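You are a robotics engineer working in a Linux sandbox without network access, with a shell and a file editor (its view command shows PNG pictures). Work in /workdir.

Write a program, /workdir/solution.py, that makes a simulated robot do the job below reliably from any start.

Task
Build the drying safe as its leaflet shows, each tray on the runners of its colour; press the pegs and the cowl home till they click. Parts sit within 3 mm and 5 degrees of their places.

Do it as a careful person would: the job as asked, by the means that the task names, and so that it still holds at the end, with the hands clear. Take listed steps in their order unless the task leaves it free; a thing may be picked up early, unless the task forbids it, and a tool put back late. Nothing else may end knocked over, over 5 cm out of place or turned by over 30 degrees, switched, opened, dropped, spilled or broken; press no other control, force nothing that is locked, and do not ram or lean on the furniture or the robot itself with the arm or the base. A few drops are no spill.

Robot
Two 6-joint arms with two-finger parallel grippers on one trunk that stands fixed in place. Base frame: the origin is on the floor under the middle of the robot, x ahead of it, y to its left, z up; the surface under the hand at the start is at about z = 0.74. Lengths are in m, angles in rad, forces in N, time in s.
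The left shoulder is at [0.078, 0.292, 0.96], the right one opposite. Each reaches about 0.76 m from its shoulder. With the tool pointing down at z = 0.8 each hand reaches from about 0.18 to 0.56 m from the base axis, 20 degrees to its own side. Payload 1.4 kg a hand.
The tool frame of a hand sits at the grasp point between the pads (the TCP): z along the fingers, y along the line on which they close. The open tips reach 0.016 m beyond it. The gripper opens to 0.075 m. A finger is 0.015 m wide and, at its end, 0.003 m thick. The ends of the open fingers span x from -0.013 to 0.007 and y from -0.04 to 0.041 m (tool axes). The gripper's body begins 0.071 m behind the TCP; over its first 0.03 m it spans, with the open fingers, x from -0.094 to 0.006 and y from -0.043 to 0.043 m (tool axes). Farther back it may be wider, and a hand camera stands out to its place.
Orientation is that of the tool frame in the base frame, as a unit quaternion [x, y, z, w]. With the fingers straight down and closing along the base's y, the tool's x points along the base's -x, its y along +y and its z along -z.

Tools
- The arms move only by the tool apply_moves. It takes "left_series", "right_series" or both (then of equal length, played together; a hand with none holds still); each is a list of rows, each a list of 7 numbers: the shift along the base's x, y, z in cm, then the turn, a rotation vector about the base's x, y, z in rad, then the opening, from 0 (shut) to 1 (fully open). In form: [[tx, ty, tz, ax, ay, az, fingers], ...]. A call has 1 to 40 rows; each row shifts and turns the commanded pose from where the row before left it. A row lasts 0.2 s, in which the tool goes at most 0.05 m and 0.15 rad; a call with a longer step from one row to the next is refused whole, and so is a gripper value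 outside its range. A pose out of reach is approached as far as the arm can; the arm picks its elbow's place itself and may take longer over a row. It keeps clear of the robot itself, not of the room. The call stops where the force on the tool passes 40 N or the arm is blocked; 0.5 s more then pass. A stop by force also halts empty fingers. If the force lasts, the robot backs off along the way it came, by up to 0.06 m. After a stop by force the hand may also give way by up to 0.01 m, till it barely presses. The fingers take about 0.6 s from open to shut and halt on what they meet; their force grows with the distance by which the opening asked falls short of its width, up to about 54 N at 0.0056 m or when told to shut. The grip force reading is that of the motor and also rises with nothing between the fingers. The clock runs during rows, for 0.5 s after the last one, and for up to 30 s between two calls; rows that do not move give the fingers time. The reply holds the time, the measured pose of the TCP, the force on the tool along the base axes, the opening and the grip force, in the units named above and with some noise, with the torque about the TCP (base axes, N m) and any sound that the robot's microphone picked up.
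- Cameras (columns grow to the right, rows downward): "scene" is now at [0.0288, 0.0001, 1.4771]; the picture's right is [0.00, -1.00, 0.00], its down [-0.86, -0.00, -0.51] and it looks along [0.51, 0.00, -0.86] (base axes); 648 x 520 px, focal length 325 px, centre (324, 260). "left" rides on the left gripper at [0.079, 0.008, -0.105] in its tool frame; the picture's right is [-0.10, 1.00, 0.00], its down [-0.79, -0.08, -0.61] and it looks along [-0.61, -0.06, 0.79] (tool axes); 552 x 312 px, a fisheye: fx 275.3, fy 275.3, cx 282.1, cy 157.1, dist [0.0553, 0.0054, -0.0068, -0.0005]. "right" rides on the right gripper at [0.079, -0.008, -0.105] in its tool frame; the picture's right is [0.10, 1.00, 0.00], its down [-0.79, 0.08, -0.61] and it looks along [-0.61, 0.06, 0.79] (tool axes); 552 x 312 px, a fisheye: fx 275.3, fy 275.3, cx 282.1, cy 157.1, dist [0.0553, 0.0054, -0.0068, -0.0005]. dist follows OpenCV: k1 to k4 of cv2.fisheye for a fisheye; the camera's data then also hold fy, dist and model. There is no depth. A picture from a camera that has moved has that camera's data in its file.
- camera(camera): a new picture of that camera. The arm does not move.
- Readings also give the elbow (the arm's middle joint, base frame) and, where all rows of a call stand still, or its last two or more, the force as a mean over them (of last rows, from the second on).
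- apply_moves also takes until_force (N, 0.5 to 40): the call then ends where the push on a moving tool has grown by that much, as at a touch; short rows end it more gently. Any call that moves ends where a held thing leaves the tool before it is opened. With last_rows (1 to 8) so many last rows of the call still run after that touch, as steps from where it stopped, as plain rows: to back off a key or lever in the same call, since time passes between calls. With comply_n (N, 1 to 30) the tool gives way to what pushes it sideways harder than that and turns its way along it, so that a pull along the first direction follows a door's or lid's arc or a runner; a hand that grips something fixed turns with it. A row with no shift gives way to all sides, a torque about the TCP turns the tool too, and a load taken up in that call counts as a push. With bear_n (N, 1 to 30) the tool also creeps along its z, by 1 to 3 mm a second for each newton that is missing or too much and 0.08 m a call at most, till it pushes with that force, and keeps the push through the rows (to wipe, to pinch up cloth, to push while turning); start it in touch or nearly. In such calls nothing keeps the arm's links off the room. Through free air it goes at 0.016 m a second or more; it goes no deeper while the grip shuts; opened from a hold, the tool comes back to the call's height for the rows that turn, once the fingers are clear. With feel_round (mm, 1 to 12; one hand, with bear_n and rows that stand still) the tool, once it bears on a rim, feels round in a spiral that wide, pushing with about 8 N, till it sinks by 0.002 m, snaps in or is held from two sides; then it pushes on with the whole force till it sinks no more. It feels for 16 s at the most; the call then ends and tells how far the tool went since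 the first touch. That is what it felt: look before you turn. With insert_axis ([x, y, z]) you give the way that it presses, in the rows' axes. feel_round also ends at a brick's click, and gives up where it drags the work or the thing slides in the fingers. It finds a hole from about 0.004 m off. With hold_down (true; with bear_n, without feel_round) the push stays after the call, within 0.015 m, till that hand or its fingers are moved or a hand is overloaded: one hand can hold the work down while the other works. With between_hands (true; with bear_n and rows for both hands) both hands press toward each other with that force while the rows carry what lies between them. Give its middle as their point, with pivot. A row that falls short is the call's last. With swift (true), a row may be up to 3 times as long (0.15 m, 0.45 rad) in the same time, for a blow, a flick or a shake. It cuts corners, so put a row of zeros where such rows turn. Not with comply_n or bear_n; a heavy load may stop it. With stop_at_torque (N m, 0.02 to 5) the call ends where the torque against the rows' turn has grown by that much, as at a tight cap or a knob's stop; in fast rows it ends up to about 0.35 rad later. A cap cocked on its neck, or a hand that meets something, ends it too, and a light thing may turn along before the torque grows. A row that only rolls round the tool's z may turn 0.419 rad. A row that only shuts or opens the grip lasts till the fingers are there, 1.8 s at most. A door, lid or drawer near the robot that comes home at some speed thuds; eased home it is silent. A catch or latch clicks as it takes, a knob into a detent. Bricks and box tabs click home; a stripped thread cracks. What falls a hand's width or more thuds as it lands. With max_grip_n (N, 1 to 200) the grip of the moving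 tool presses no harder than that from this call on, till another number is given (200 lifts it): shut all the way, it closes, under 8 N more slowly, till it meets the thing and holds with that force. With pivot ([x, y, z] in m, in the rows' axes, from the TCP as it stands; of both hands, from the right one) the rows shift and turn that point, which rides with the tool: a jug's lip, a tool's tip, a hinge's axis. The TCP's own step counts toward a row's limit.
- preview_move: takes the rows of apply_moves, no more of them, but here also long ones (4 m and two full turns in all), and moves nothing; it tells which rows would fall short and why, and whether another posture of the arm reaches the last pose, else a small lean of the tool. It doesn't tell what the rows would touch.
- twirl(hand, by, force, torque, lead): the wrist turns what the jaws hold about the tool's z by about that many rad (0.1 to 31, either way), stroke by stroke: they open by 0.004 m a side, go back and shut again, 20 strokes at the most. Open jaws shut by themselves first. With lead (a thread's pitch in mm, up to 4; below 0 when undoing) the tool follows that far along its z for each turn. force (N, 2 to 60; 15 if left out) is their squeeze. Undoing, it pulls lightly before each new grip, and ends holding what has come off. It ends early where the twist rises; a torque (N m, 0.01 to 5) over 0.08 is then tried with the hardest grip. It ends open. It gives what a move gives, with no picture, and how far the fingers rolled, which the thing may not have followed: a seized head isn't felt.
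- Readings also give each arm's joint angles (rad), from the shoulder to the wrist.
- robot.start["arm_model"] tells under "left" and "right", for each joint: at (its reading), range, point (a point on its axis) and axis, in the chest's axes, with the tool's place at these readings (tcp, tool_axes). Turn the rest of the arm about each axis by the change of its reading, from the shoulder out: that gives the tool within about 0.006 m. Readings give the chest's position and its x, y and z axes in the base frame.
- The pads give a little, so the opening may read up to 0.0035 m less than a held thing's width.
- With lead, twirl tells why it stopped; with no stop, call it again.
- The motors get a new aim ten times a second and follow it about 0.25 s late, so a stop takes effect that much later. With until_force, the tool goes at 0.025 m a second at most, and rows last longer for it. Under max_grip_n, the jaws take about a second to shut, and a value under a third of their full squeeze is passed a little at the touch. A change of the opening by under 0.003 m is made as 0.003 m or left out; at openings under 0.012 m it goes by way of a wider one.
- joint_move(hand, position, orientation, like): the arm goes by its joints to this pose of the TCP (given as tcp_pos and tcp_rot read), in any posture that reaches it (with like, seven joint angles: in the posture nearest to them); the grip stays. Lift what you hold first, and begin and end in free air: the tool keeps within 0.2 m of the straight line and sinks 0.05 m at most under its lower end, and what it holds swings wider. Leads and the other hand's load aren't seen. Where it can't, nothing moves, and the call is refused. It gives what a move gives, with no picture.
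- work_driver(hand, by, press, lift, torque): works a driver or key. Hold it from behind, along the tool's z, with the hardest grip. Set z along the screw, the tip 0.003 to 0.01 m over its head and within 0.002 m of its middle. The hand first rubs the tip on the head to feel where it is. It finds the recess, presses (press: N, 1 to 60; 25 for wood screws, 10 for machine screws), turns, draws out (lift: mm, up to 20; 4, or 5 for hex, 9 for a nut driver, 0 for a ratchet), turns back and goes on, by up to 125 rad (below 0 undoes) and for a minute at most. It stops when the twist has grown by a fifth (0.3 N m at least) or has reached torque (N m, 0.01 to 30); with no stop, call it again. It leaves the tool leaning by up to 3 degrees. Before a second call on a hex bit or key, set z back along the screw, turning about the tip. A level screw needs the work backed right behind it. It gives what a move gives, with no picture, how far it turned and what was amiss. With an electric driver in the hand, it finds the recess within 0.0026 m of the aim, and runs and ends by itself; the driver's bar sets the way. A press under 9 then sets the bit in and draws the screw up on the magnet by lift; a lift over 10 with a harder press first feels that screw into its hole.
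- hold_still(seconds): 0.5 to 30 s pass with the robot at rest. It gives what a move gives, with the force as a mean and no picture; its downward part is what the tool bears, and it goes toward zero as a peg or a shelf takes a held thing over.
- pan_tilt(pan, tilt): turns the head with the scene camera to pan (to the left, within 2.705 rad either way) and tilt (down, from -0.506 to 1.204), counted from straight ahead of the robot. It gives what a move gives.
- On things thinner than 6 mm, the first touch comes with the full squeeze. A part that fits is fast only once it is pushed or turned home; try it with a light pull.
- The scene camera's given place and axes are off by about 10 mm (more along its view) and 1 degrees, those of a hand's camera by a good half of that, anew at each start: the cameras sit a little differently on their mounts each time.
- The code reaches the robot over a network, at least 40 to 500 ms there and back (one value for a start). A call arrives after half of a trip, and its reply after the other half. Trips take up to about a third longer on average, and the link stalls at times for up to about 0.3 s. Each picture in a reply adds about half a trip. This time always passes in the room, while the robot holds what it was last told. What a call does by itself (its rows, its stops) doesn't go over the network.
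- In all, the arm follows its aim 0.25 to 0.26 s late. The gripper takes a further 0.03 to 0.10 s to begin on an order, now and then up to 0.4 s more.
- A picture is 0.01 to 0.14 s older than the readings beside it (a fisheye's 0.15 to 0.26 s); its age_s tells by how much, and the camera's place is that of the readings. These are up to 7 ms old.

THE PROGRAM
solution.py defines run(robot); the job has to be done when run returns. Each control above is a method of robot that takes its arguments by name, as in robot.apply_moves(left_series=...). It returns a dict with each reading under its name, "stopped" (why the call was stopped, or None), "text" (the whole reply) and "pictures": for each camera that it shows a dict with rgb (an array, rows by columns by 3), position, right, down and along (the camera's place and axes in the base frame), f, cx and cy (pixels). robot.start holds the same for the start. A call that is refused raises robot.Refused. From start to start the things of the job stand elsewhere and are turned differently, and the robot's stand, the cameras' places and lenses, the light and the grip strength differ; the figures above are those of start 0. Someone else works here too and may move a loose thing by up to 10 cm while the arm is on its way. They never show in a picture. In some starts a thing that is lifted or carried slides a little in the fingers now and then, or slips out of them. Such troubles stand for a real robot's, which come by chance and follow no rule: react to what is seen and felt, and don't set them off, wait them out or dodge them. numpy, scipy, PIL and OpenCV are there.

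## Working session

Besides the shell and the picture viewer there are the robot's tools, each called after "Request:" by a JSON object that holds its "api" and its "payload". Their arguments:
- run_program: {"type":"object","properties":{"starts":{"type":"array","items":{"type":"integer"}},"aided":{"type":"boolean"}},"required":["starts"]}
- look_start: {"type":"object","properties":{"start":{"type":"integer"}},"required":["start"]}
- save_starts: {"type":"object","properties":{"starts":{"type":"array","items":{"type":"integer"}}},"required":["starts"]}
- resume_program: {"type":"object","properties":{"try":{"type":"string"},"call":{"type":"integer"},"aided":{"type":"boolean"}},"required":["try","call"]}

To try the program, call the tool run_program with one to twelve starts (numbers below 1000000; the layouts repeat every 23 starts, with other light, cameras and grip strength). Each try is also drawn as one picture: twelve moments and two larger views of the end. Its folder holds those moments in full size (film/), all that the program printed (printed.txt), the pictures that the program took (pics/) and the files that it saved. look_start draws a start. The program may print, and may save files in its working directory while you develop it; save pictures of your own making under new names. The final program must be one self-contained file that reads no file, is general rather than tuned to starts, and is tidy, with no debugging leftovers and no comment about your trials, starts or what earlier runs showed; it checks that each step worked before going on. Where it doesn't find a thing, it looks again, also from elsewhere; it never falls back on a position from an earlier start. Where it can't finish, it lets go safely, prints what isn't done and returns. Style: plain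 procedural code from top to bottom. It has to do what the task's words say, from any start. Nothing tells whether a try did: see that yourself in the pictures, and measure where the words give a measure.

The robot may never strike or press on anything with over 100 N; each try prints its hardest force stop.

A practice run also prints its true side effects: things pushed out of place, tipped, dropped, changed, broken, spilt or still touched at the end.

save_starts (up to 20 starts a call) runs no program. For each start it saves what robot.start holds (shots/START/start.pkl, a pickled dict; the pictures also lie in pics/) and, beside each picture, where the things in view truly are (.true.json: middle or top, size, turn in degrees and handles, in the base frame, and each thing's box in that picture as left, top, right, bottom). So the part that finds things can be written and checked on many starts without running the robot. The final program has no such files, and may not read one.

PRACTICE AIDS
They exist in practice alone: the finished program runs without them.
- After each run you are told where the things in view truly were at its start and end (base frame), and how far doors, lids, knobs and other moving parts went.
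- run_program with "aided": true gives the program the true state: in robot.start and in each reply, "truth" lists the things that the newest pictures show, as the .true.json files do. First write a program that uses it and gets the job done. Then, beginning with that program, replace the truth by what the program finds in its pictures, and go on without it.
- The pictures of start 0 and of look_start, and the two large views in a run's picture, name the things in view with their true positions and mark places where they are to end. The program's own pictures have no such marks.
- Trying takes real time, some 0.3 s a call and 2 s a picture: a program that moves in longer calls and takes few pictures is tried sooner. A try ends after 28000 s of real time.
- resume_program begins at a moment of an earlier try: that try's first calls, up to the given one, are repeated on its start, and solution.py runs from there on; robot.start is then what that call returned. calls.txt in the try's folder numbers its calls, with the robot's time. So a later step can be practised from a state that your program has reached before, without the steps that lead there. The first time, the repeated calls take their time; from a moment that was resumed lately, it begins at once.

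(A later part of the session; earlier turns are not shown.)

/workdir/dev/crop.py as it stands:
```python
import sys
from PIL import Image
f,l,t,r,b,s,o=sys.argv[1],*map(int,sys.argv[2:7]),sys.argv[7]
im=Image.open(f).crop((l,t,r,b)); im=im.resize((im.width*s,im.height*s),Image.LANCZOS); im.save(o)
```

```bash
cd /workdir; cat > dev/base0.py <<'E'
import numpy as np, pickle, time
from scipy.spatial.transform import Rotation as Rot
DOWN=np.diag([-1.,1,-1])
class S: pass
LOG=[]
def ori(yaw=0,pitch=0,roll=0):
    # pitch>0 : fingers point forward
    return Rot.from_euler('z',yaw,degrees=True).as_matrix()@Rot.from_euler('y',-pitch,degrees=True).as_matrix()@Rot.from_euler('x',roll,degrees=True).as_matrix()@DOWN
def pose(r,h): return np.array(r[h+'_tcp_pos']),Rot.from_quat(r[h+'_tcp_rot']).as_matrix()
def init(robot):
    S.robot=robot; S.r=robot.start; S.cmd={h:pose(S.r,h) for h in('left','right')}; S.g={'left':1.,'right':1.}
def rows_to(h,p,R,g=None,v=0.04,w=0.13):
    p0,R0=S.cmd[h]; d=np.array(p)-p0; rv=Rot.from_matrix(R@R0.T).as_rotvec()
    n=int(max(1,np.ceil(np.linalg.norm(d)/v),np.ceil(np.linalg.norm(rv)/w)))
    g=S.g[h] if g is None else g
    return [[*(d/n*100),*(rv/n),g]]*n
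def go(h,p,R,g=None,v=0.04,**kw):
    rows=rows_to(h,p,R,g,v)
    S.r=S.robot.apply_moves(**{h+'_series':rows},**kw)
    S.cmd[h]=(np.array(p,float),R); S.g[h]=rows[0][-1]
    q,Q=pose(S.r,h)
    print(h,'go',np.round(p,4),'err',np.round((q-p)*1000,1),np.round(np.degrees(Rot.from_matrix(Q@R.T).as_rotvec()),1),S.r['stopped'],S.r[h+'_ft_force'],list(S.r.get('pictures',{})),S.r['clock'])
    LOG.append(('go',h,p,R,S.r))
    return S.r
def cam(c):
    r=S.robot.camera(camera=c); LOG.append(('cam',c,r)); return r
def dump(): pickle.dump(LOG,open('log.pkl','wb'))
E
cat dev/base0.py > solution.py; cat >> solution.py <<'E'
def run(robot):
    init(robot)
    r=go('left',[0.35,0.1,1.0],ori(0))
    print(r['text']); print(r.keys())
    print(cam('left')['text'])
    go('left',[0.50,-0.05,0.95],ori(0,0)); cam('left')
    go('left',[0.50,-0.05,0.95],ori(0,0))
    go('left',[0.45,-0.05,0.90],ori(0,0)); cam('left')
    go('left',[0.58,-0.05,0.90],ori(0,0)); cam('left'); cam('scene')
    go('left',[0.62,-0.10,0.93],ori(0,30)); cam('left')
    go('left',[0.68,-0.10,0.96],ori(0,50)); cam('left')
    go('left',[0.68,-0.04,0.92],ori(0,50)); cam('left')
    go('left',[0.68,-0.16,0.92],ori(0,50)); cam('left')
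    go('left',[0.55,0.15,0.95],ori(0,0));
    go('left',[0.59,0.16,0.82],ori(0,0)); cam('left')
    go('left',[0.53,0.16,0.82],ori(0,0)); cam('left')
    go('left',[0.49,0.316,0.83],ori(0,0)); cam('left')
    go('left',[0.65,0.286,0.82],ori(0,0)); cam('left')
    go('left',[0.35,0.312,0.82],ori(0,0)); cam('left')
    go('right',[0.35,-0.30,0.85],ori(0,0)); cam('right')
    go('right',[0.40,-0.30,0.95],ori(0,0)); cam('right')
    go('right',[0.55,-0.28,0.92],ori(17,0)); cam('right')
    go('right',[0.55,-0.28,0.92],ori(60,0)); cam('right'); cam('scene')
    dump()
E
```

```text
(no output)
```

Request:
{"api": "run_program", "payload": {"starts": [0], "aided": true}}

```text
start 0: the program ran to its end; ended at 44 s after 38 calls; force stops 0; side effects: none; picture: runs/004_start0/film.png
truly, at the start (base frame, m): mesh screen middle [0.538, -0.227, 0.799], turned 17.0 degrees; mesh screen middle [0.549, -0.261, 0.799], turned 17.0 degrees; mesh screen middle [0.56, -0.296, 0.799], turned 17.0 degrees; mesh screen middle [0.57, -0.33, 0.799], turned 17.0 degrees; root drying tray middle [0.577, 0.158, 0.751], turned -80.0 degrees; leaf drying tray middle [0.353, 0.312, 0.751], turned -113.0 degrees; flower drying tray middle [0.37, 0.026, 0.751], turned -120.0 degrees; safe roof middle [0.357, -0.304, 0.757], turned -91.0 degrees; roof peg middle [0.494, 0.338, 0.76], turned -111.0 degrees; roof peg middle [0.477, 0.294, 0.76], turned -111.0 degrees; vent cowl middle [0.648, 0.286, 0.755], turned -84.0 degrees; peg block middle [0.485, 0.316, 0.751], turned -111.0 degrees; top board middle [0.537, -0.62, 0.76], turned 0.0 degrees; screen stand middle [0.554, -0.279, 0.758], turned -73.0 degrees; corrugated card middle [0.537, -0.706, 0.756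], turned 0.0 degrees
truly, at the end (base frame, m): mesh screen middle [0.538, -0.227, 0.799], turned 17.0 degrees; mesh screen middle [0.549, -0.261, 0.799], turned 17.0 degrees; mesh screen middle [0.56, -0.296, 0.799], turned 17.0 degrees; mesh screen middle [0.57, -0.33, 0.799], turned 17.0 degrees; root drying tray middle [0.577, 0.158, 0.751], turned -80.0 degrees; leaf drying tray middle [0.353, 0.312, 0.751], turned -113.0 degrees; flower drying tray middle [0.37, 0.026, 0.751], turned -120.0 degrees; safe roof middle [0.357, -0.304, 0.757], turned -91.0 degrees; roof peg middle [0.494, 0.338, 0.76], turned -111.0 degrees; roof peg middle [0.477, 0.294, 0.76], turned -111.0 degrees; vent cowl middle [0.648, 0.286, 0.755], turned -84.0 degrees; screen stand middle [0.554, -0.279, 0.758], turned -73.0 degrees; mill crank middle [0.347, 0.613, 0.753], turned -82.0 degrees; hopper lid middle [0.412, 0.515, 0.749], turned -90.0 degrees; ring burr middle [0.462, 0.595, 0.748], turned -90.0 degrees; peg block middle [0.485, 0.316, 0.751], turned -111.0 degrees
0.52]
right_elbow: [0.0971, -0.321, 1.2228]
left joints allow a turn about the tool's z of: [2.618, -1.396]
chest position: [-0.0, 0.0001, 0.96]
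chest axes: [[1.0, 0.0, 0.0], [0.0, 1.0, 0.0], [0.0, 0.0, 1.0]]
head pan, tilt: [0.002, 1.038]
dict_keys(['stopped', 'text', 'clock', 'left_tcp_pos', 'left_tcp_rot', 'left_ft_force', 'left_moment', 'left_opening', 'left_finger_force', 'left_joint angles', 'left_elbow', 'right_tcp_pos', 'right_tcp_rot', 'right_ft_force', 'right_moment', 'right_opening', 'right_finger_force', 'right_joint angles', 'right_elbow', "left joints allow a turn about the tool's z of", 'chest position', 'chest axes', 'head pan, tilt', 'truth', 'pictures'])
taken
left go [ 0.5  -0.05  0.95] err [-134.9  135.4   43.7] [-0.1 -0.2  0.3] None [1.1, -1.2, 0.2] [] 3.1
left go [ 0.5  -0.05  0.95] err [-134.7  135.4   43.6] [-0.1 -0.2  0.3] None [-1.9, 1.5, -0.5] [] 4.8
left go [ 0.45 -0.05  0.9 ] err [-132.3  134.3   42.6] [-0.1 -0.1  0.1] None [2.3, -1.0, 0.1] [] 6.2
left go [ 0.58 -0.05  0.9 ] err [-147.8  133.4   46.4] [-0.2 -0.6  0.3] None [-5.7, 3.7, -2.2] [] 8.5
left go [ 0.62 -0.1   0.93] err [-145.9  134.4   40.2] [-0.2 -0.  -0.2] None [4.2, -2.4, 1.2] [] 11.6
left go [ 0.68 -0.1   0.96] err [-146.5  132.6   40. ] [-0.4  0.1 -0.3] None [4.0, -3.2, 1.2] [] 13.7
left go [ 0.68 -0.04  0.92] err [-145.5  133.1   40.5] [-0.  -0.3  0.1] None [3.0, -1.9, 0.4] [] 15.6
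left go [ 0.68 -0.16  0.92] err [-147.2  136.5   41.7] [-0.3 -0.6 -0.2] None [-3.7, 3.3, -1.6] [] 17.8
left go [0.55 0.15 0.95] err [-146.1  133.6   43.4] [-0.2 -0.6  0.1] None [-1.0, 0.3, -0.1] [] 21.1
left go [0.59 0.16 0.82] err [-146.2  131.6   44.4] [-0.1 -0.6 -0.1] None [0.4, 0.0, 0.8] [] 22.8
left go [0.53 0.16 0.82] err [-144.1  133.2   40.9] [-0.1 -0.2  0. ] None [1.6, -0.2, -0.7] [] 24.8
left go [0.49  0.316 0.83 ] err [-144.9  133.8   43.8] [ 0.3 -0.5  0.1] None [-2.0, -1.4, -1.0] [] 27.4
left go [0.65  0.286 0.82 ] err [-146.4  135.3   46.5] [ 0.2 -0.3 -0.1] None [0.0, 0.6, 0.0] [] 29.9
left go [0.35  0.312 0.82 ] err [-144.1  135.9   42.1] [0.3 0.  0.1] None [2.3, 0.9, 0.5] [] 33.0
right go [ 0.35 -0.3   0.85] err [ 1.5 -0.7  2.6] [-0.3 -0.3  0.1] None [-1.3, 0.5, 0.2] [] 35.8
right go [ 0.4  -0.3   0.95] err [-0.7  0.2 -0.3] [-0.3 -0.1  0.1] None [-4.0, -0.6, -1.7] [] 37.9
right go [ 0.55 -0.28  0.92] err [-56.2  -7.2  11. ] [-0.2 -0.  -6.7] None [-4.0, -0.2, -0.7] [] 40.0
right go [ 0.55 -0.28  0.92] err [-56.3  -8.1   8.8] [-0.1  0.1 -6.8] None [3.0, 0.7, 0.1] [] 42.7
```

```bash
cd /workdir; head -40 runs/004_start0/printed.txt; ls runs/004_start0 runs/004_start0/*; cat runs/004_start0/calls.txt | head; python3 - <<'E'
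import pickle
L=pickle.load(open('runs/004_start0/log.pkl','rb'))
for l in L:
    if l[0]=='go':
        t=l[-1]['text'].split('\n'); print([x for x in t if not x.startswith(('left_','right_','chest','head','clock'))])
E
```

```text
left go [0.35 0.1  1.  ] err [-1.8  2.   0.5] [ 0.  -0.1 -0.2] None [-3.1, 1.6, -2.0] [] 1.4
clock: 1.4
left_tcp_pos: [0.3482, 0.102, 1.0005]
left_tcp_rot: [0.002, 1.0, 0.0, 0.001]
left_ft_force: [-3.1, 1.6, -2.0]
left_moment: [-0.01, 0.0, -0.03]
left_opening: 0.075
left_finger_force: 0.0
left_joint angles: [0.539, 0.464, 0.0, 1.168, 1.508, 1.573, 0.536]
left_elbow: [0.1789, 0.2288, 1.1961]
right_tcp_pos: [0.2718, -0.4493, 1.0108]
right_tcp_rot: [0.001, 1.0, -0.008, 0.001]
right_ft_force: [0.4, -0.2, 0.1]
right_moment: [0.02, 0.01, 0.03]
right_opening: 0.075
right_finger_force: 0.0
right_joint angles: [-0.522, 0.087, 0.0, 1.611, 1.433, 1.585, -0.52]
right_elbow: [0.0971, -0.321, 1.2228]
left joints allow a turn about the tool's z of: [2.618, -1.396]
chest position: [-0.0, 0.0001, 0.96]
chest axes: [[1.0, 0.0, 0.0], [0.0, 1.0, 0.0], [0.0, 0.0, 1.0]]
head pan, tilt: [0.002, 1.038]
dict_keys(['stopped', 'text', 'clock', 'left_tcp_pos', 'left_tcp_rot', 'left_ft_force', 'left_moment', 'left_opening', 'left_finger_force', 'left_joint angles', 'left_elbow', 'right_tcp_pos', 'right_tcp_rot', 'right_ft_force', 'right_moment', 'right_opening', 'right_finger_force', 'right_joint angles', 'right_elbow', "left joints allow a turn about the tool's z of", 'chest position', 'chest axes', 'head pan, tilt', 'truth', 'pictures'])
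taken
left go [ 0.5  -0.05  0.95] err [-134.9  135.4   43.7] [-0.1 -0.2  0.3] None [1.1, -1.2, 0.2] [] 3.1
left go [ 0.5  -0.05  0.95] err [-134.7  135.4   43.6] [-0.1 -0.2  0.3] None [-1.9, 1.5, -0.5] [] 4.8
left go [ 0.45 -0.05  0.9 ] err [-132.3  134.3   42.6] [-0.1 -0.1  0.1] None [2.3, -1.0, 0.1] [] 6.2
left go [ 0.58 -0.05  0.9 ] err [-147.8  133.4   46.4] [-0.2 -0.6  0.3] None [-5.7, 3.7, -2.2] [] 8.5
left go [ 0.62 -0.1   0.93] err [-145.9  134.4   40.2] [-0.2 -0.  -0.2] None [4.2, -2.4, 1.2] [] 11.6
left go [ 0.68 -0.1   0.96] err [-146.5  132.6   40. ] [-0.4  0.1 -0.3] None [4.0, -3.2, 1.2] [] 13.7
left go [ 0.68 -0.04  0.92] err [-145.5  133.1   40.5] [-0.  -0.3  0.1] None [3.0, -1.9, 0.4] [] 15.6
left go [ 0.68 -0.16  0.92] err [-147.2  136.5   41.7] [-0.3 -0.6 -0.2] None [-3.7, 3.3, -1.6] [] 17.8
left go [0.55 0.15 0.95] err [-146.1  133.6   43.4] [-0.2 -0.6  0.1] None [-1.0, 0.3, -0.1] [] 21.1
left go [0.59 0.16 0.82] err [-146.2  131.6   44.4] [-0.1 -0.6 -0.1] None [0.4, 0.0, 0.8] [] 22.8
left go [0.53 0.16 0.82] err [-144.1  133.2   40.9] [-0.1 -0.2  0. ] None [1.6, -0.2, -0.7] [] 24.8
left go [0.49  0.316 0.83 ] err [-144.9  133.8   43.8] [ 0.3 -0.5  0.1] None [-2.0, -1.4, -1.0] [] 27.4
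left go [0.65  0.286 0.82 ] err [-146.4  135.3   46.5] [ 0.2 -0.3 -0.1] None [0.0, 0.6, 0.0] [] 29.9
left go [0.35  0.312 0.82 ] err [-144.1  135.9   42.1] [0.3 0.  0.1] None [2.3, 0.9, 0.5] [] 33.0
right go [ 0.35 -0.3   0.85] err [ 1.5 -0.7  2.6] [-0.3 -0.3  0.1] None [-1.3, 0.5, 0.2] [] 35.8
right go [ 0.4  -0.3   0.95] err [-0.7  0.2 -0.3] [-0.3 -0.1  0.1] None [-4.0, -0.6, -1.7] [] 37.9
runs/004_start0/calls.txt
runs/004_start0/film.png
runs/004_start0/log.pkl
runs/004_start0/printed.txt
runs/004_start0/solution.py

runs/004_start0:
calls.txt
film
film.png
log.pkl
pics
printed.txt
solution.py

runs/004_start0/film:
00_0s.png
01_6s.png
02_9s.png
03_9s.png
04_16s.png
05_21s.png
06_27s.png
07_33s.png
08_38s.png
09_38s.png
10_44s.png
11_44s.png

runs/004_start0/pics:
000_left.json
000_left.png
000_right.json
000_right.png
000_scene.json
000_scene.png
002_left.json
002_left.png
004_left.json
004_left.png
008_left.json
008_left.png
010_left.json
010_left.png
011_scene.json
011_scene.png
013_left.json
013_left.png
015_left.json
015_left.png
018_left.json
018_left.png
020_left.json
020_left.png
024_left.json
024_left.png
026_left.json
026_left.png
029_left.json
029_left.png
031_left.json
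031_left.png
034_left.json
034_left.png
036_right.json
036_right.png
038_right.json
038_right.png
041_right.json
041_right.png
043_right.json
043_right.png
044_scene.json
044_scene.png
1 1.4 s apply_moves
2 1.8 s camera
3 3.1 s apply_moves
4 3.5 s camera
5 4.8 s apply_moves
6 6.2 s apply_moves
7 6.6 s camera
8 8.5 s apply_moves
9 8.9 s camera
10 9.5 s camera
["left joints allow a turn about the tool's z of: [2.618, -1.396]"]
['left hand out of reach, approached as far as the arm can: row 1 (row 1: joint 4 at its end (1 is at the shoulder); short by 0.013 m and 0.0 rad)', "left joints allow a turn about the tool's z of: [0.175, -1.396]"]
["left joints allow a turn about the tool's z of: [0.175, -1.396]"]
["left joints allow a turn about the tool's z of: [2.793, -1.396]"]
['left hand out of reach, approached as far as the arm can: row 4 (row 4: joint 4 at its end (1 is at the shoulder); short by 0.012 m and 0.0 rad)', "left joints allow a turn about the tool's z of: [0.175, -1.571]"]
["left joints allow a turn about the tool's z of: [2.618, -1.396]"]
["left joints allow a turn about the tool's z of: [2.443, -1.571]"]
["left joints allow a turn about the tool's z of: [2.443, -1.745]"]
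["left joints allow a turn about the tool's z of: [2.618, -1.571]"]
["left joints allow a turn about the tool's z of: [2.094, -2.094]"]
["left joints allow a turn about the tool's z of: [2.094, -2.094]"]
["left joints allow a turn about the tool's z of: [2.094, -2.094]"]
["left joints allow a turn about the tool's z of: [1.571, -2.618]"]
["left joints allow a turn about the tool's z of: [1.745, -2.269]"]
["left joints allow a turn about the tool's z of: [1.396, -2.094]"]
["right joints allow a turn about the tool's z of: [2.094, -2.094]"]
["right joints allow a turn about the tool's z of: [2.094, -2.094]"]
['right hand out of reach, approached as far as the arm can: row 3 (row 3: joint 4 at its end (1 is at the shoulder); short by 0.019 m and 0.035 rad)', "right joints allow a turn about the tool's z of: [2.269, -1.92]"]
["right joints allow a turn about the tool's z of: [2.967, -1.222]"]
```

```bash
cd /workdir; cat > dev/kin.py <<'E'
import numpy as np, pickle
from scipy.spatial.transform import Rotation as Rot
from scipy.optimize import least_squares
DOWN=np.diag([-1.,1,-1])
def ori(yaw=0,pitch=0,roll=0):
    return Rot.from_euler('z',yaw,degrees=True).as_matrix()@Rot.from_euler('y',-pitch,degrees=True).as_matrix()@Rot.from_euler('x',roll,degrees=True).as_matrix()@DOWN
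d=pickle.load(open('/workdir/shots/0/start.pkl','rb'))
AM=d['arm_model']; CH=np.array([0,0,0.96])
J=[0,1,3,4,5,6]
def rod(a,t):
    K=np.array([[0,-a[2],a[1]],[a[2],0,-a[0]],[-a[1],a[0],0]]); return np.eye(3)+np.sin(t)*K+(1-np.cos(t))*K@K
def fk(h,q,full=False):
    m=AM[h]; R=np.eye(3); t=np.zeros(3); P=[];A=[]
    for j,x in zip(J,q):
        a=np.array(m['axis'][j]);a=a/np.linalg.norm(a); p=np.array(m['point'][j])
        P.append(R@p+t+CH);A.append(R@a)
        r=rod(a,x-m['at'][j]); t=t+R@(p-r@p); R=R@r
    T=np.array(m['tool_axes']).T
    if full: return R@np.array(m['tcp'])+t+CH,R@T,np.array(P),np.array(A)
    return R@np.array(m['tcp'])+t+CH,R@T
def ik(h,p,R,q0=None):
    m=AM[h]; lo,hi=np.array(m['range'])[J].T
    q=np.array(m['at'])[J] if q0 is None else np.array(q0)
    for i in range(100):
        a,A,P,X=fk(h,q,True)
        e=np.r_[p-a,0.2*Rot.from_matrix(R@A.T).as_rotvec()]
        if np.abs(e).max()<1e-5: break
        Jm=np.vstack([np.cross(X,a-P).T,0.2*X.T])
        dq=np.linalg.solve(Jm.T@Jm+1e-4*np.eye(6),Jm.T@e)
        dq*=min(1,0.3/np.abs(dq).max())
        q=np.clip(q+dq,lo,hi)
    return q,np.linalg.norm(e),np.minimum(q-lo,hi-q).min()
if __name__=='__main__':
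    L=pickle.load(open('/workdir/runs/004_start0/log.pkl','rb'))
    for l in L[:30:3]:
        r=l[-1]
        if 'left_joint angles' not in r: print(r.keys());continue
        p,R=fk('left',np.array(r['left_joint angles'])[J]); print(np.round((p-r['left_tcp_pos'])*1000,1),np.round(np.degrees((Rot.from_matrix(R)*Rot.from_quat(r['left_tcp_rot']).inv()).as_rotvec()),2))
    for z in (0.76,0.80,0.85,0.9,0.95,1.0):
        out=[]
        for pitch in (0,10,20,30,40,50,60,90):
            best=0
            for r in np.arange(0.3,0.85,0.01):
                q,e,m=ik('left',np.array([0.06+r,0.3,z]),ori(0,pitch))
                if e<1e-3 and m>0.03: best=r
            out.append(round(float(best),2))
        print(z,out)
E
python3 dev/kin.py
```

```text
[-0.  -0.1  0.1] [ 0.06 -0.02  0.06]
dict_keys(['stopped', 'text', 'taken', 'truth', 'pictures'])
dict_keys(['stopped', 'text', 'taken', 'truth', 'pictures'])
dict_keys(['stopped', 'text', 'taken', 'truth', 'pictures'])
[0.  0.1 0.3] [ 0.07 -0.09  0.08]
dict_keys(['stopped', 'text', 'taken', 'truth', 'pictures'])
[-0.   0.1 -0.7] [-0.02  0.04 -0.  ]
[ 0.   0.2 -0. ] [ 0.    0.03 -0.  ]
dict_keys(['stopped', 'text', 'taken', 'truth', 'pictures'])
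[ 0.  -0.  -0.2] [-0.02  0.06 -0.12]
0.76 [0.49, 0.53, 0.57, 0.61, 0.65, 0.69, 0.72, 0.75]
0.8 [0.48, 0.52, 0.57, 0.61, 0.65, 0.69, 0.72, 0.76]
0.85 [0.47, 0.51, 0.56, 0.6, 0.64, 0.68, 0.72, 0.77]
0.9 [0.45, 0.5, 0.54, 0.59, 0.63, 0.67, 0.71, 0.77]
0.95 [0.41, 0.47, 0.52, 0.57, 0.61, 0.66, 0.7, 0.77]
1.0 [0.34, 0.43, 0.49, 0.54, 0.59, 0.64, 0.68, 0.77]
```

```bash
cd /workdir; cat > dev/mont.py <<'E'
import sys,glob
from PIL import Image, ImageDraw
# mont.py out cols scale files...
o,c,s=sys.argv[1],int(sys.argv[2]),float(sys.argv[3]); fs=sys.argv[4:]
ims=[]
for f in fs:
    im=Image.open(f).convert('RGB')
    if 'left' in f or 'right' in f: im=im.rotate(180)
    im=im.resize((int(im.width*s),int(im.height*s)),Image.LANCZOS); ImageDraw.Draw(im).text((3,3),'/'.join(f.split('/')[-3::2]),fill=(255,0,255)); ims.append(im)
w=max(i.width for i in ims);h=max(i.height for i in ims)
W=Image.new('RGB',(w*c,h*((len(ims)+c-1)//c)))
for k,i in enumerate(ims): W.paste(i,((k%c)*w,(k//c)*h))
W.save(o)
E
cd runs/004_start0/pics; python3 /workdir/dev/mont.py /workdir/out/a.png 2 1.5 008_left.png 015_left.png 024_left.png 031_left.png 036_right.png 041_right.png
```

```text
(no output)
```

View /workdir/out/a.png

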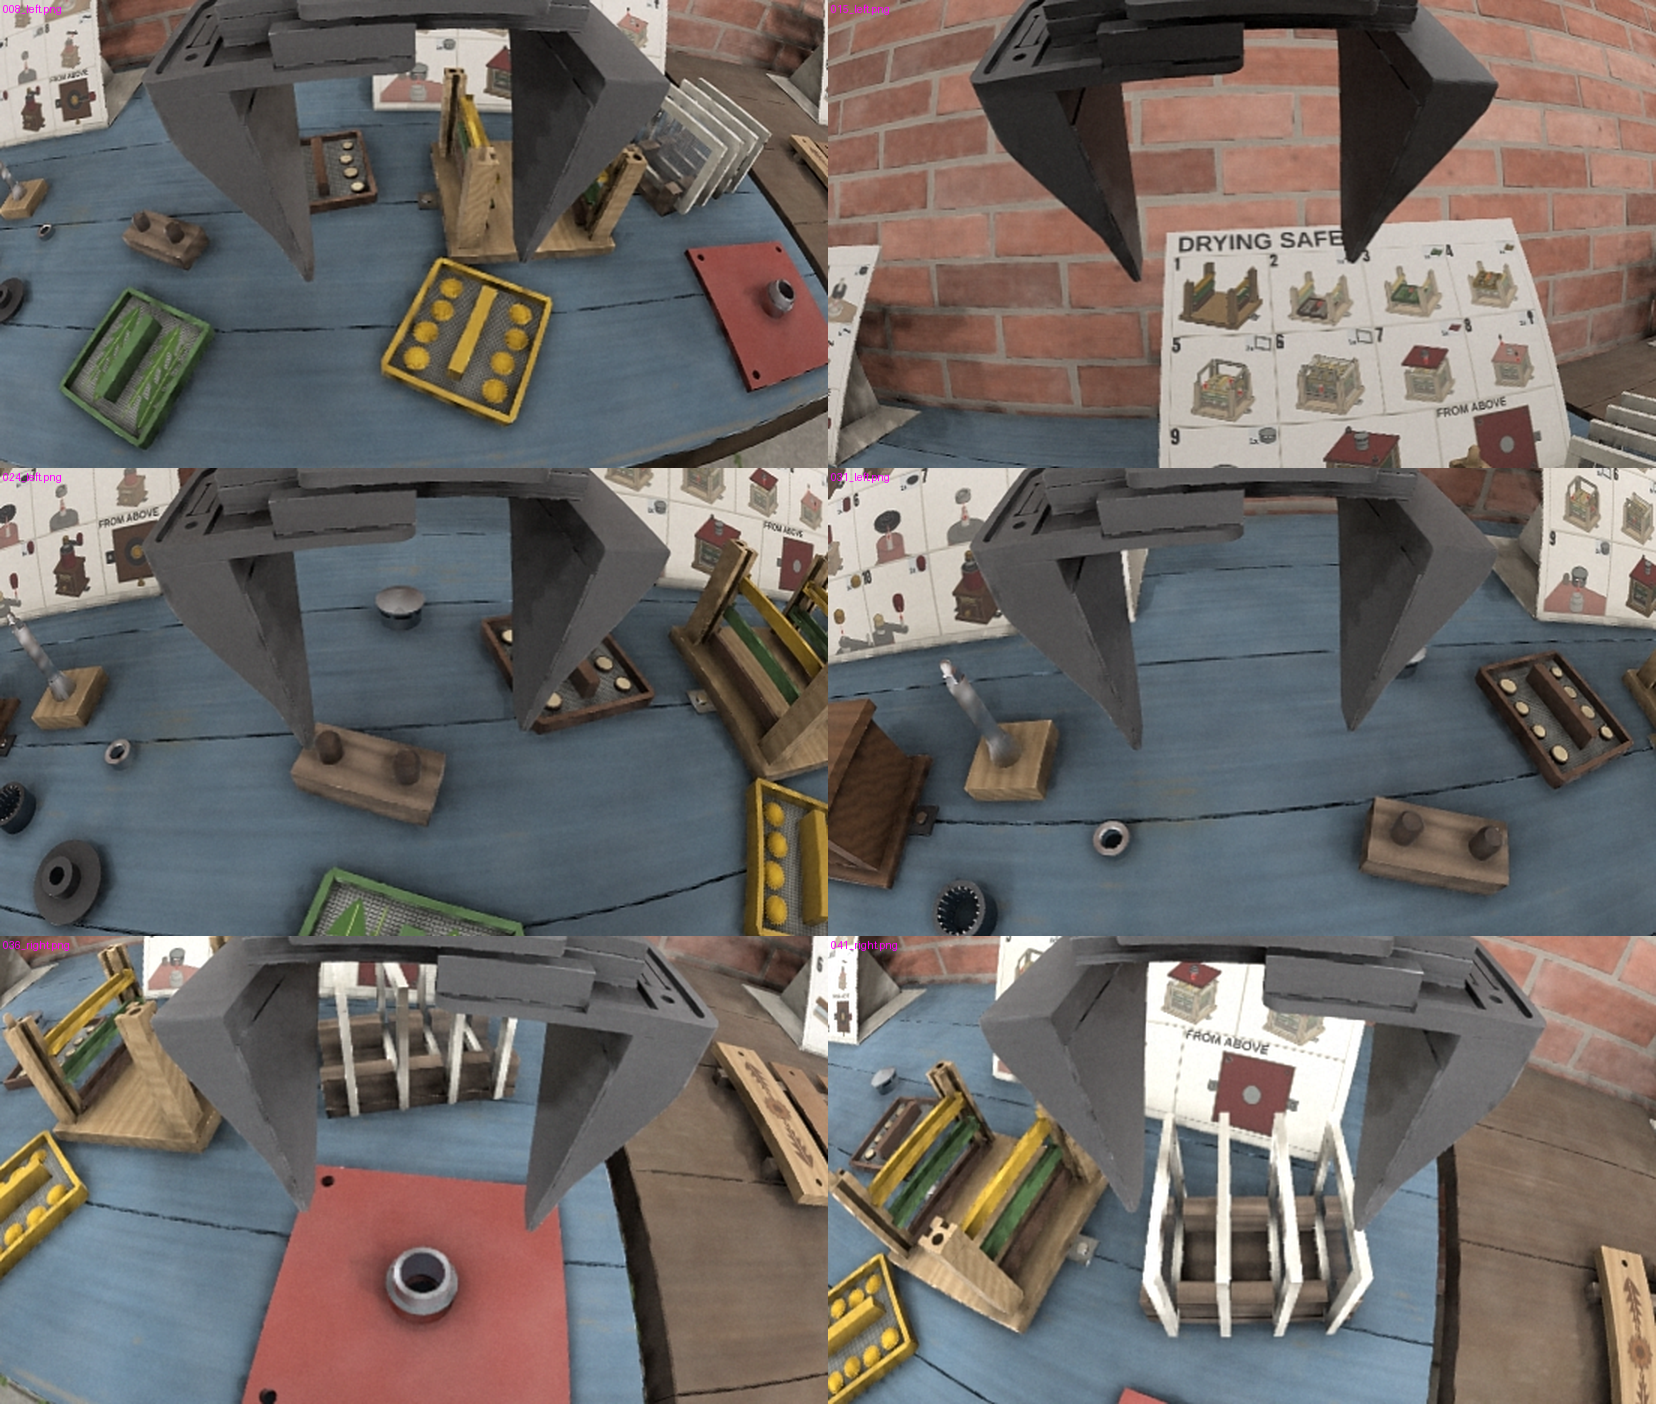

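```bash
cd /workdir
cat dev/base0.py > solution.py; cat >> solution.py <<'E'
def camgo(h,cp,yaw,pitch):
    R=ori(yaw,pitch); off=np.array([0.079,0.008 if h=='left' else -0.008,-0.105])
    go(h,np.array(cp)-R@off,R); cam(h)
def run(robot):
    init(robot)
    go('left',[0.30,0.35,1.0],ori(0))
    go('right',[0.35,-0.2,1.0],ori(0,10))
    for p,y,pi in [([0.42,-0.055,0.95],0,10),([0.50,-0.055,0.93],0,20),([0.45,-0.055,0.90],0,20),([0.40,-0.055,0.88],0,30),([0.38,-0.055,0.83],0,45),([0.38,-0.055,0.93],0,25),([0.48,-0.12,0.92],0,15)]:
        go('right',p,ori(y,pi)); cam('right')
    cam('scene')
    for p,y,pi in [([0.50,-0.10,0.92],45,15),([0.50,-0.10,0.92],90,0),([0.47,-0.11,0.90],90,15),([0.50,-0.09,0.96],30,20),([0.60,-0.09,1.0],0,50),([0.70,-0.04,1.0],0,55),([0.72,-0.04,0.96],0,55),([0.72,-0.11,0.96],0,55),([0.72,-0.17,0.97],0,55),([0.72,-0.17,0.94],0,40),([0.70,-0.03,0.94],0,45)]:
        go('right',p,ori(y,pi)); cam('right')
    cam('scene')
    go('right',[0.5,-0.25,0.97],ori(17,25))
    go('right',[0.56,-0.28,0.90],ori(17,25)); cam('right')
    go('right',[0.53,-0.22,0.90],ori(-50,25)); cam('right')
    go('right',[0.49,-0.31,0.90],ori(0,25)); 
    go('right',[0.45,-0.31,0.82],ori(0,25)); cam('right')
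    go('right',[0.39,-0.31,0.81],ori(0,30)); cam('right')
    go('right',[0.35,-0.4,1.0],ori(0,10))
    go('left',[0.45,0.2,0.9],ori(10,20))
    go('left',[0.59,0.16,0.80],ori(10,25)); cam('left')
    go('left',[0.52,0.15,0.81],ori(10,25)); cam('left')
    go('left',[0.51,0.31,0.81],ori(-21,25)); cam('left')
    go('left',[0.50,0.31,0.80],ori(-21,40)); cam('left')
    go('left',[0.66,0.286,0.81],ori(0,35)); cam('left')
    go('left',[0.68,0.286,0.795],ori(0,45)); cam('left')
    go('left',[0.40,0.29,0.85],ori(-23,25))
    go('left',[0.38,0.30,0.80],ori(-23,25)); cam('left')
    go('left',[0.40,0.01,0.83],ori(-30,20)); cam('left')
    go('left',[0.45,0.02,0.92],ori(-45,20)); cam('left')
    go('left',[0.50,0.0,0.92],ori(-80,20)); cam('left')
    dump()
E
```

```text
(no output)
```

Request:
{"api": "run_program", "payload": {"starts": [0]}}

```text
start 0: the program ran to its end; ended at 92 s after 73 calls; force stops 0; side effects: none; picture: runs/005_start0/film.png
truly, at the start (base frame, m): mesh screen middle [0.538, -0.227, 0.799], turned 17.0 degrees; mesh screen middle [0.549, -0.261, 0.799], turned 17.0 degrees; mesh screen middle [0.56, -0.296, 0.799], turned 17.0 degrees; mesh screen middle [0.57, -0.33, 0.799], turned 17.0 degrees; root drying tray middle [0.577, 0.158, 0.751], turned -80.0 degrees; leaf drying tray middle [0.353, 0.312, 0.751], turned -113.0 degrees; flower drying tray middle [0.37, 0.026, 0.751], turned -120.0 degrees; safe roof middle [0.357, -0.304, 0.757], turned -91.0 degrees; roof peg middle [0.494, 0.338, 0.76], turned -111.0 degrees; roof peg middle [0.477, 0.294, 0.76], turned -111.0 degrees; vent cowl middle [0.648, 0.286, 0.755], turned -84.0 degrees; peg block middle [0.485, 0.316, 0.751], turned -111.0 degrees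; top board middle [0.537, -0.62, 0.76], turned 0.0 degrees; screen stand middle [0.554, -0.279, 0.758], turned -73.0 degrees; corrugated card middle [0.537, -0.706, 0.756], turned 0.0 degrees
truly, at the end (base frame, m): mesh screen middle [0.538, -0.227, 0.799], turned 17.0 degrees; mesh screen middle [0.549, -0.261, 0.799], turned 17.0 degrees; mesh screen middle [0.56, -0.296, 0.799], turned 17.0 degrees; mesh screen middle [0.57, -0.33, 0.799], turned 17.0 degrees; root drying tray middle [0.577, 0.158, 0.751], turned -80.0 degrees; leaf drying tray middle [0.353, 0.312, 0.751], turned -113.0 degrees; flower drying tray middle [0.37, 0.026, 0.751], turned -120.0 degrees; safe roof middle [0.357, -0.304, 0.757], turned -91.0 degrees; vent cowl middle [0.648, 0.286, 0.755], turned -84.0 degrees; drying safe leaflet middle [0.782, -0.118, 0.873], turned -94.0 degrees; screen stand middle [0.554, -0.279, 0.758], turned -73.0 degrees; top board middle [0.537, -0.62, 0.76], turned 0.0 degrees; corrugated card middle [0.537, -0.706, 0.756], turned 0.0 degrees; long slatted rest middle [0.537, -0.749, 0.747], turned -90.0 degrees
.9] None [3.7, 2.0, 0.9] [] 33.2
right go [ 0.7  -0.04  1.  ] err [-21.6 -11.4   9. ] [ 12.4  -5.  -10.8] None [0.5, -0.6, 0.8] [] 35.4
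right go [ 0.72 -0.04  0.96] err [-24.4 -10.5  -0.9] [ 11.5  -4.2 -11. ] None [1.8, 1.8, -0.9] [] 37.6
right go [ 0.72 -0.11  0.96] err [-20.8 -10.8  -5.3] [ 11.3  -3.7 -11.1] None [6.2, 2.0, 0.3] [] 39.6
right go [ 0.72 -0.17  0.97] err [-21.1  -9.   -4.2] [ 11.5  -3.9 -11.1] None [6.2, 1.5, 1.5] [] 41.5
right go [ 0.72 -0.17  0.94] err [-22.1  -9.9  12.9] [  8.7  -8.2 -13.2] None [-1.9, 0.2, -0.6] [] 43.6
right go [ 0.7  -0.03  0.94] err [-17.5 -57.3   7.1] [  9.9  -6.  -12.5] None [-1.7, -0.9, 0.3] [] 45.8
right go [ 0.5  -0.25  0.97] err [-15.1 -58.5   6. ] [  6.3  -4.5 -15.5] None [3.4, -0.4, 1.4] [] 49.6
right go [ 0.56 -0.28  0.9 ] err [-19.6 -57.5   8. ] [  6.2  -4.1 -15.5] None [-2.4, -0.2, -0.6] [] 51.1
right go [ 0.53 -0.22  0.9 ] err [-17.1 -58.7   7.4] [ -1.4  -7.8 -15.1] None [1.4, 0.4, 1.1] [] 54.4
right go [ 0.49 -0.31  0.9 ] err [-16.9 -57.6   6. ] [  4.5  -6.  -15.5] None [3.5, -1.0, 0.6] [] 57.6
right go [ 0.45 -0.31  0.82] err [-15.9 -59.3  10.1] [  4.5  -6.6 -15.4] None [0.6, 0.3, 0.7] [] 59.1
right go [ 0.39 -0.31  0.81] err [-16.  -58.5   5.7] [  6.1  -5.8 -14.8] None [2.7, 0.1, -1.5] [] 61.1
right go [ 0.35 -0.4   1.  ] err [-17.9 -55.9   5.2] [  0.6  -6.  -16. ] None [-3.0, 1.5, -2.0] [] 63.8
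left go [0.45 0.2  0.9 ] err [-2.3  2.6  1. ] [-0.1  0.3  0.2] None [-0.1, -0.6, -0.2] [] 65.9
left go [0.59 0.16 0.8 ] err [-1.6  1.7  0.8] [-0.   0.2  0.2] None [-5.1, 1.0, -0.5] [] 67.8
left go [0.52 0.15 0.81] err [ 1.5  0.3 -1.4] [-0.2  0.1 -0.1] None [3.7, -0.9, -0.3] [] 69.8
left go [0.51 0.31 0.81] err [ 1.2 -0.8 -2.1] [-0.2 -0.1  0.3] None [-0.4, -1.2, -0.2] [] 72.3
left go [0.5  0.31 0.8 ] err [ 0.3  0.  -1.7] [ 0.1  0.4 -0.2] None [3.1, 0.1, -0.5] [] 74.4
left go [0.66  0.286 0.81 ] err [-0.1  0.8  3.2] [-0.2 -0.2 -0.1] None [-6.3, -0.2, 0.5] [] 76.9
left go [0.68  0.286 0.795] err [-1.7  0.7 -5.2] [-0.2  0.8  0.2] None [-2.0, 0.3, -0.5] [] 78.8
left go [0.4  0.29 0.85] err [ 2.4  0.3 -1.2] [ 0.1 -0.5  0.4] None [1.5, 0.8, 0.0] [] 82.0
left go [0.38 0.3  0.8 ] err [ 0.9 -0.8  2.5] [ 0.2 -0.1  0.1] None [0.8, -0.3, 1.5] [] 83.3
left go [0.4  0.01 0.83] err [0.  1.9 0.7] [-0.2  0.1 -0.1] None [-2.7, 2.4, 0.2] [] 86.5
left go [0.45 0.02 0.92] err [-2.1  0.5 -0.2] [ 0.4 -0.1  0.3] None [-3.9, 2.9, -1.4] [] 88.7
left go [0.5  0.   0.92] err [-11.1   4.9  -4.2] [1.1 0.9 3.8] None [-0.5, 0.2, 0.4] [] 91.2
```

```bash
cd /workdir; head -16 runs/005_start0/printed.txt | cut -c1-120; cd runs/005_start0/pics; ls *.png | tr '\n' ' '; F=($(ls *_right.png)); python3 /workdir/dev/mont.py /workdir/out/a.png 2 1.7 ${F[@]:1:8}
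```

```text
left go [0.3  0.35 1.  ] err [-2.5 -0.2 -0.3] [0.2 0.2 0.3] None [-2.1, -0.2, -2.0] [] 1.8
right go [ 0.35 -0.2   1.  ] err [-2.1 -1.1  0.2] [-0.   0.4  0.3] None [1.2, 0.0, 0.7] [] 4.1
right go [ 0.42  -0.055  0.95 ] err [-0.9 -1.3  0.8] [ 0.5 -0.1  0. ] None [-2.8, -3.6, -0.7] [] 6.0
right go [ 0.5   -0.055  0.93 ] err [-2.6  0.5  1.5] [0.3 0.5 0.2] None [-5.8, -2.2, -0.8] [] 8.2
right go [ 0.45  -0.055  0.9  ] err [ 2.3  0.1 -0.6] [0.2 0.3 0.2] None [3.5, 1.5, 0.2] [] 10.1
right go [ 0.4   -0.055  0.88 ] err [ 1.6  0.7 -0.5] [0.1 0.7 0. ] None [2.5, 1.7, -0.2] [] 12.0
right go [ 0.38  -0.055  0.83 ] err [1.2 0.5 1.5] [0.1 0.3 0. ] None [2.2, 2.3, -0.7] [] 14.3
right go [ 0.38  -0.055  0.93 ] err [-0.4  0.8  1.1] [ 0.3 -0.3  0.3] None [-3.4, -1.9, -0.5] [] 16.4
right go [ 0.48 -0.12  0.92] err [-2.  -0.1  0.3] [ 0.  -0.4 -0.2] None [-4.1, -2.8, -1.5] [] 18.5
right go [ 0.5  -0.1   0.92] err [ 0.5 -1.6  1.2] [-0.3 -0.5 -0.6] None [-4.8, -2.7, -1.6] [] 22.1
right go [ 0.5  -0.1   0.92] err [ 0.  -0.2  2.5] [  5.9  -2.8 -16.3] None [2.3, 2.0, 1.7] [] 24.7
right go [ 0.47 -0.11  0.9 ] err [-0.1 -0.1 -2.4] [  4.8   1.9 -16. ] None [2.9, 0.6, 0.5] [] 27.0
right go [ 0.5  -0.09  0.96] err [-0.6 -1.8  1.7] [  5.6  -2.7 -15.7] None [-4.3, -1.6, -1.4] [] 30.3
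right go [ 0.6  -0.09  1.  ] err [-0.6 -3.5  6. ] [ 10.9  -5.2 -11.9] None [3.7, 2.0, 0.9] [] 33.2
right go [ 0.7  -0.04  1.  ] err [-21.6 -11.4   9. ] [ 12.4  -5.  -10.8] None [0.5, -0.6, 0.8] [] 35.4
right go [ 0.72 -0.04  0.96] err [-24.4 -10.5  -0.9] [ 11.5  -4.2 -11. ] None [1.8, 1.8, -0.9] [] 37.6
000_left.png 000_right.png 000_scene.png 005_right.png 007_right.png 009_right.png 012_right.png 014_right.png 016_right.png 019_right.png 020_scene.png 022_right.png 025_right.png 027_right.png 030_right.png 032_right.png 035_right.png 037_right.png 039_right.png 042_right.png 044_right.png 046_right.png 047_scene.png 050_right.png 053_right.png 056_right.png 059_right.png 064_left.png 066_left.png 069_left.png 071_left.png 073_left.png 076_left.png 080_left.png 082_left.png 085_left.png 087_left.png 
```

View /workdir/out/a.png

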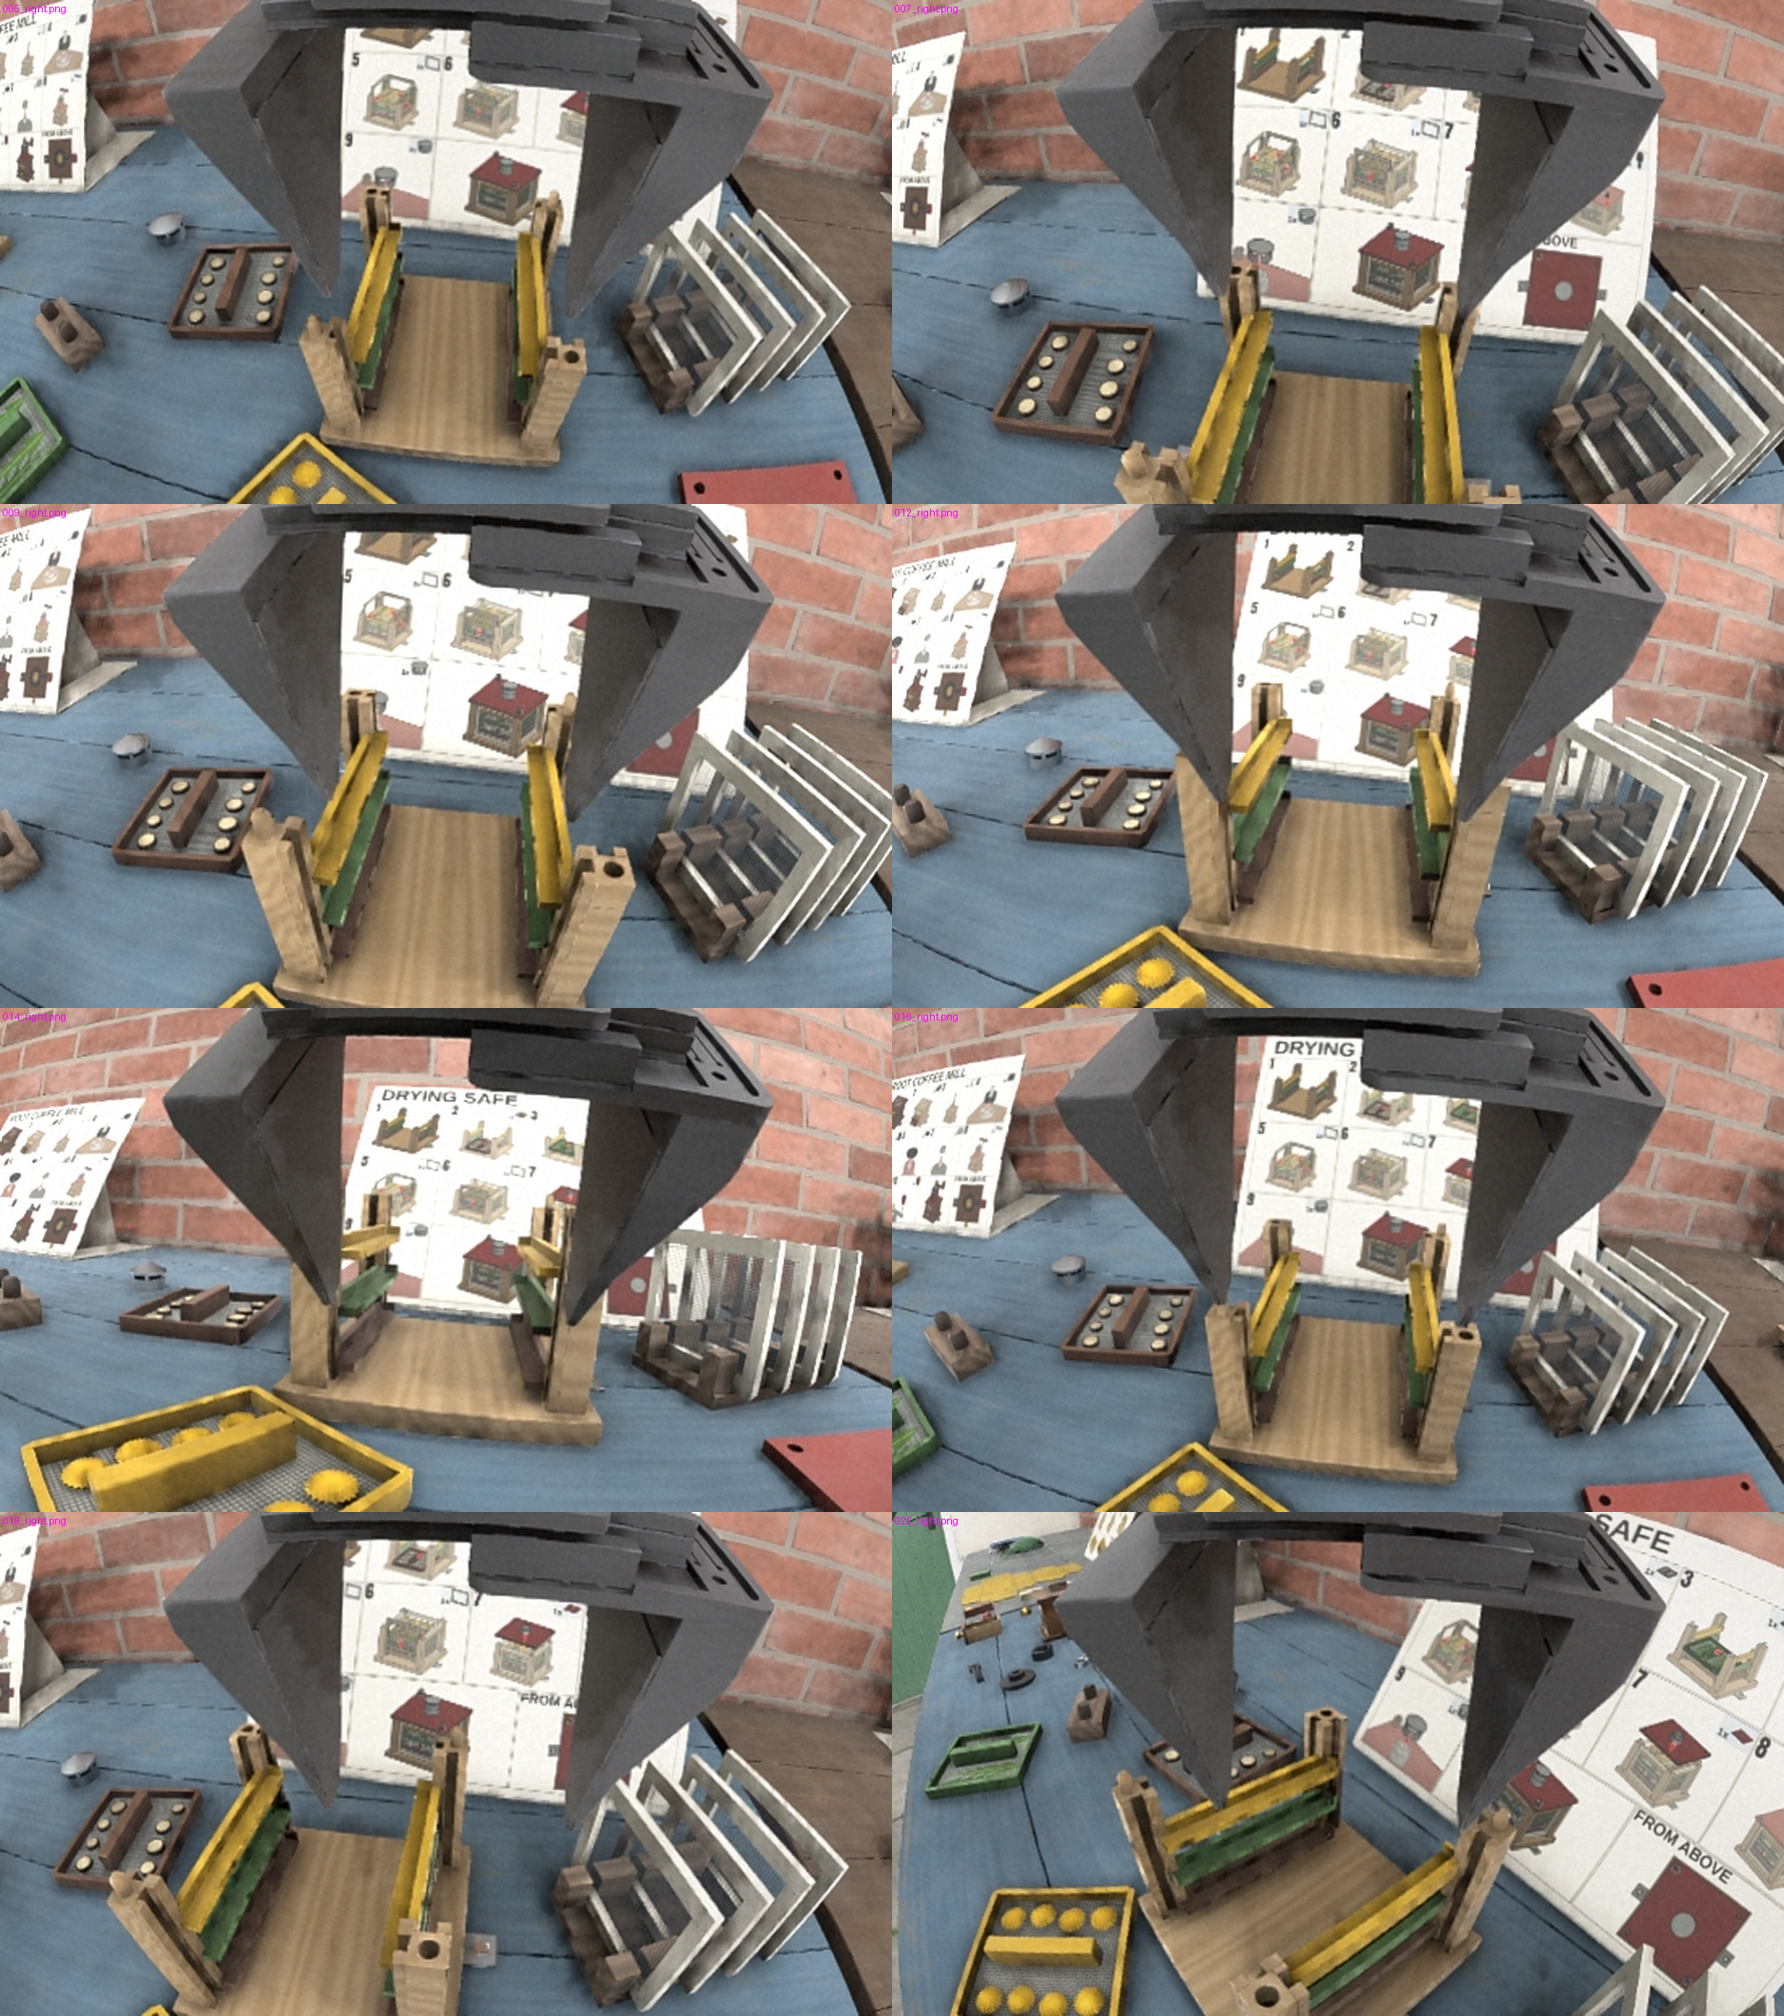

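```bash
cd /workdir/runs/005_start0/pics; python3 /workdir/dev/mont.py /workdir/out/a.png 2 1.5 037_right.png 039_right.png 044_right.png 046_right.png;  python3 /workdir/dev/mont.py /workdir/out/b.png 2 1.5 064_left.png 071_left.png 076_left.png 080_left.png 050_right.png 053_right.png
```

```text
(no output)
```

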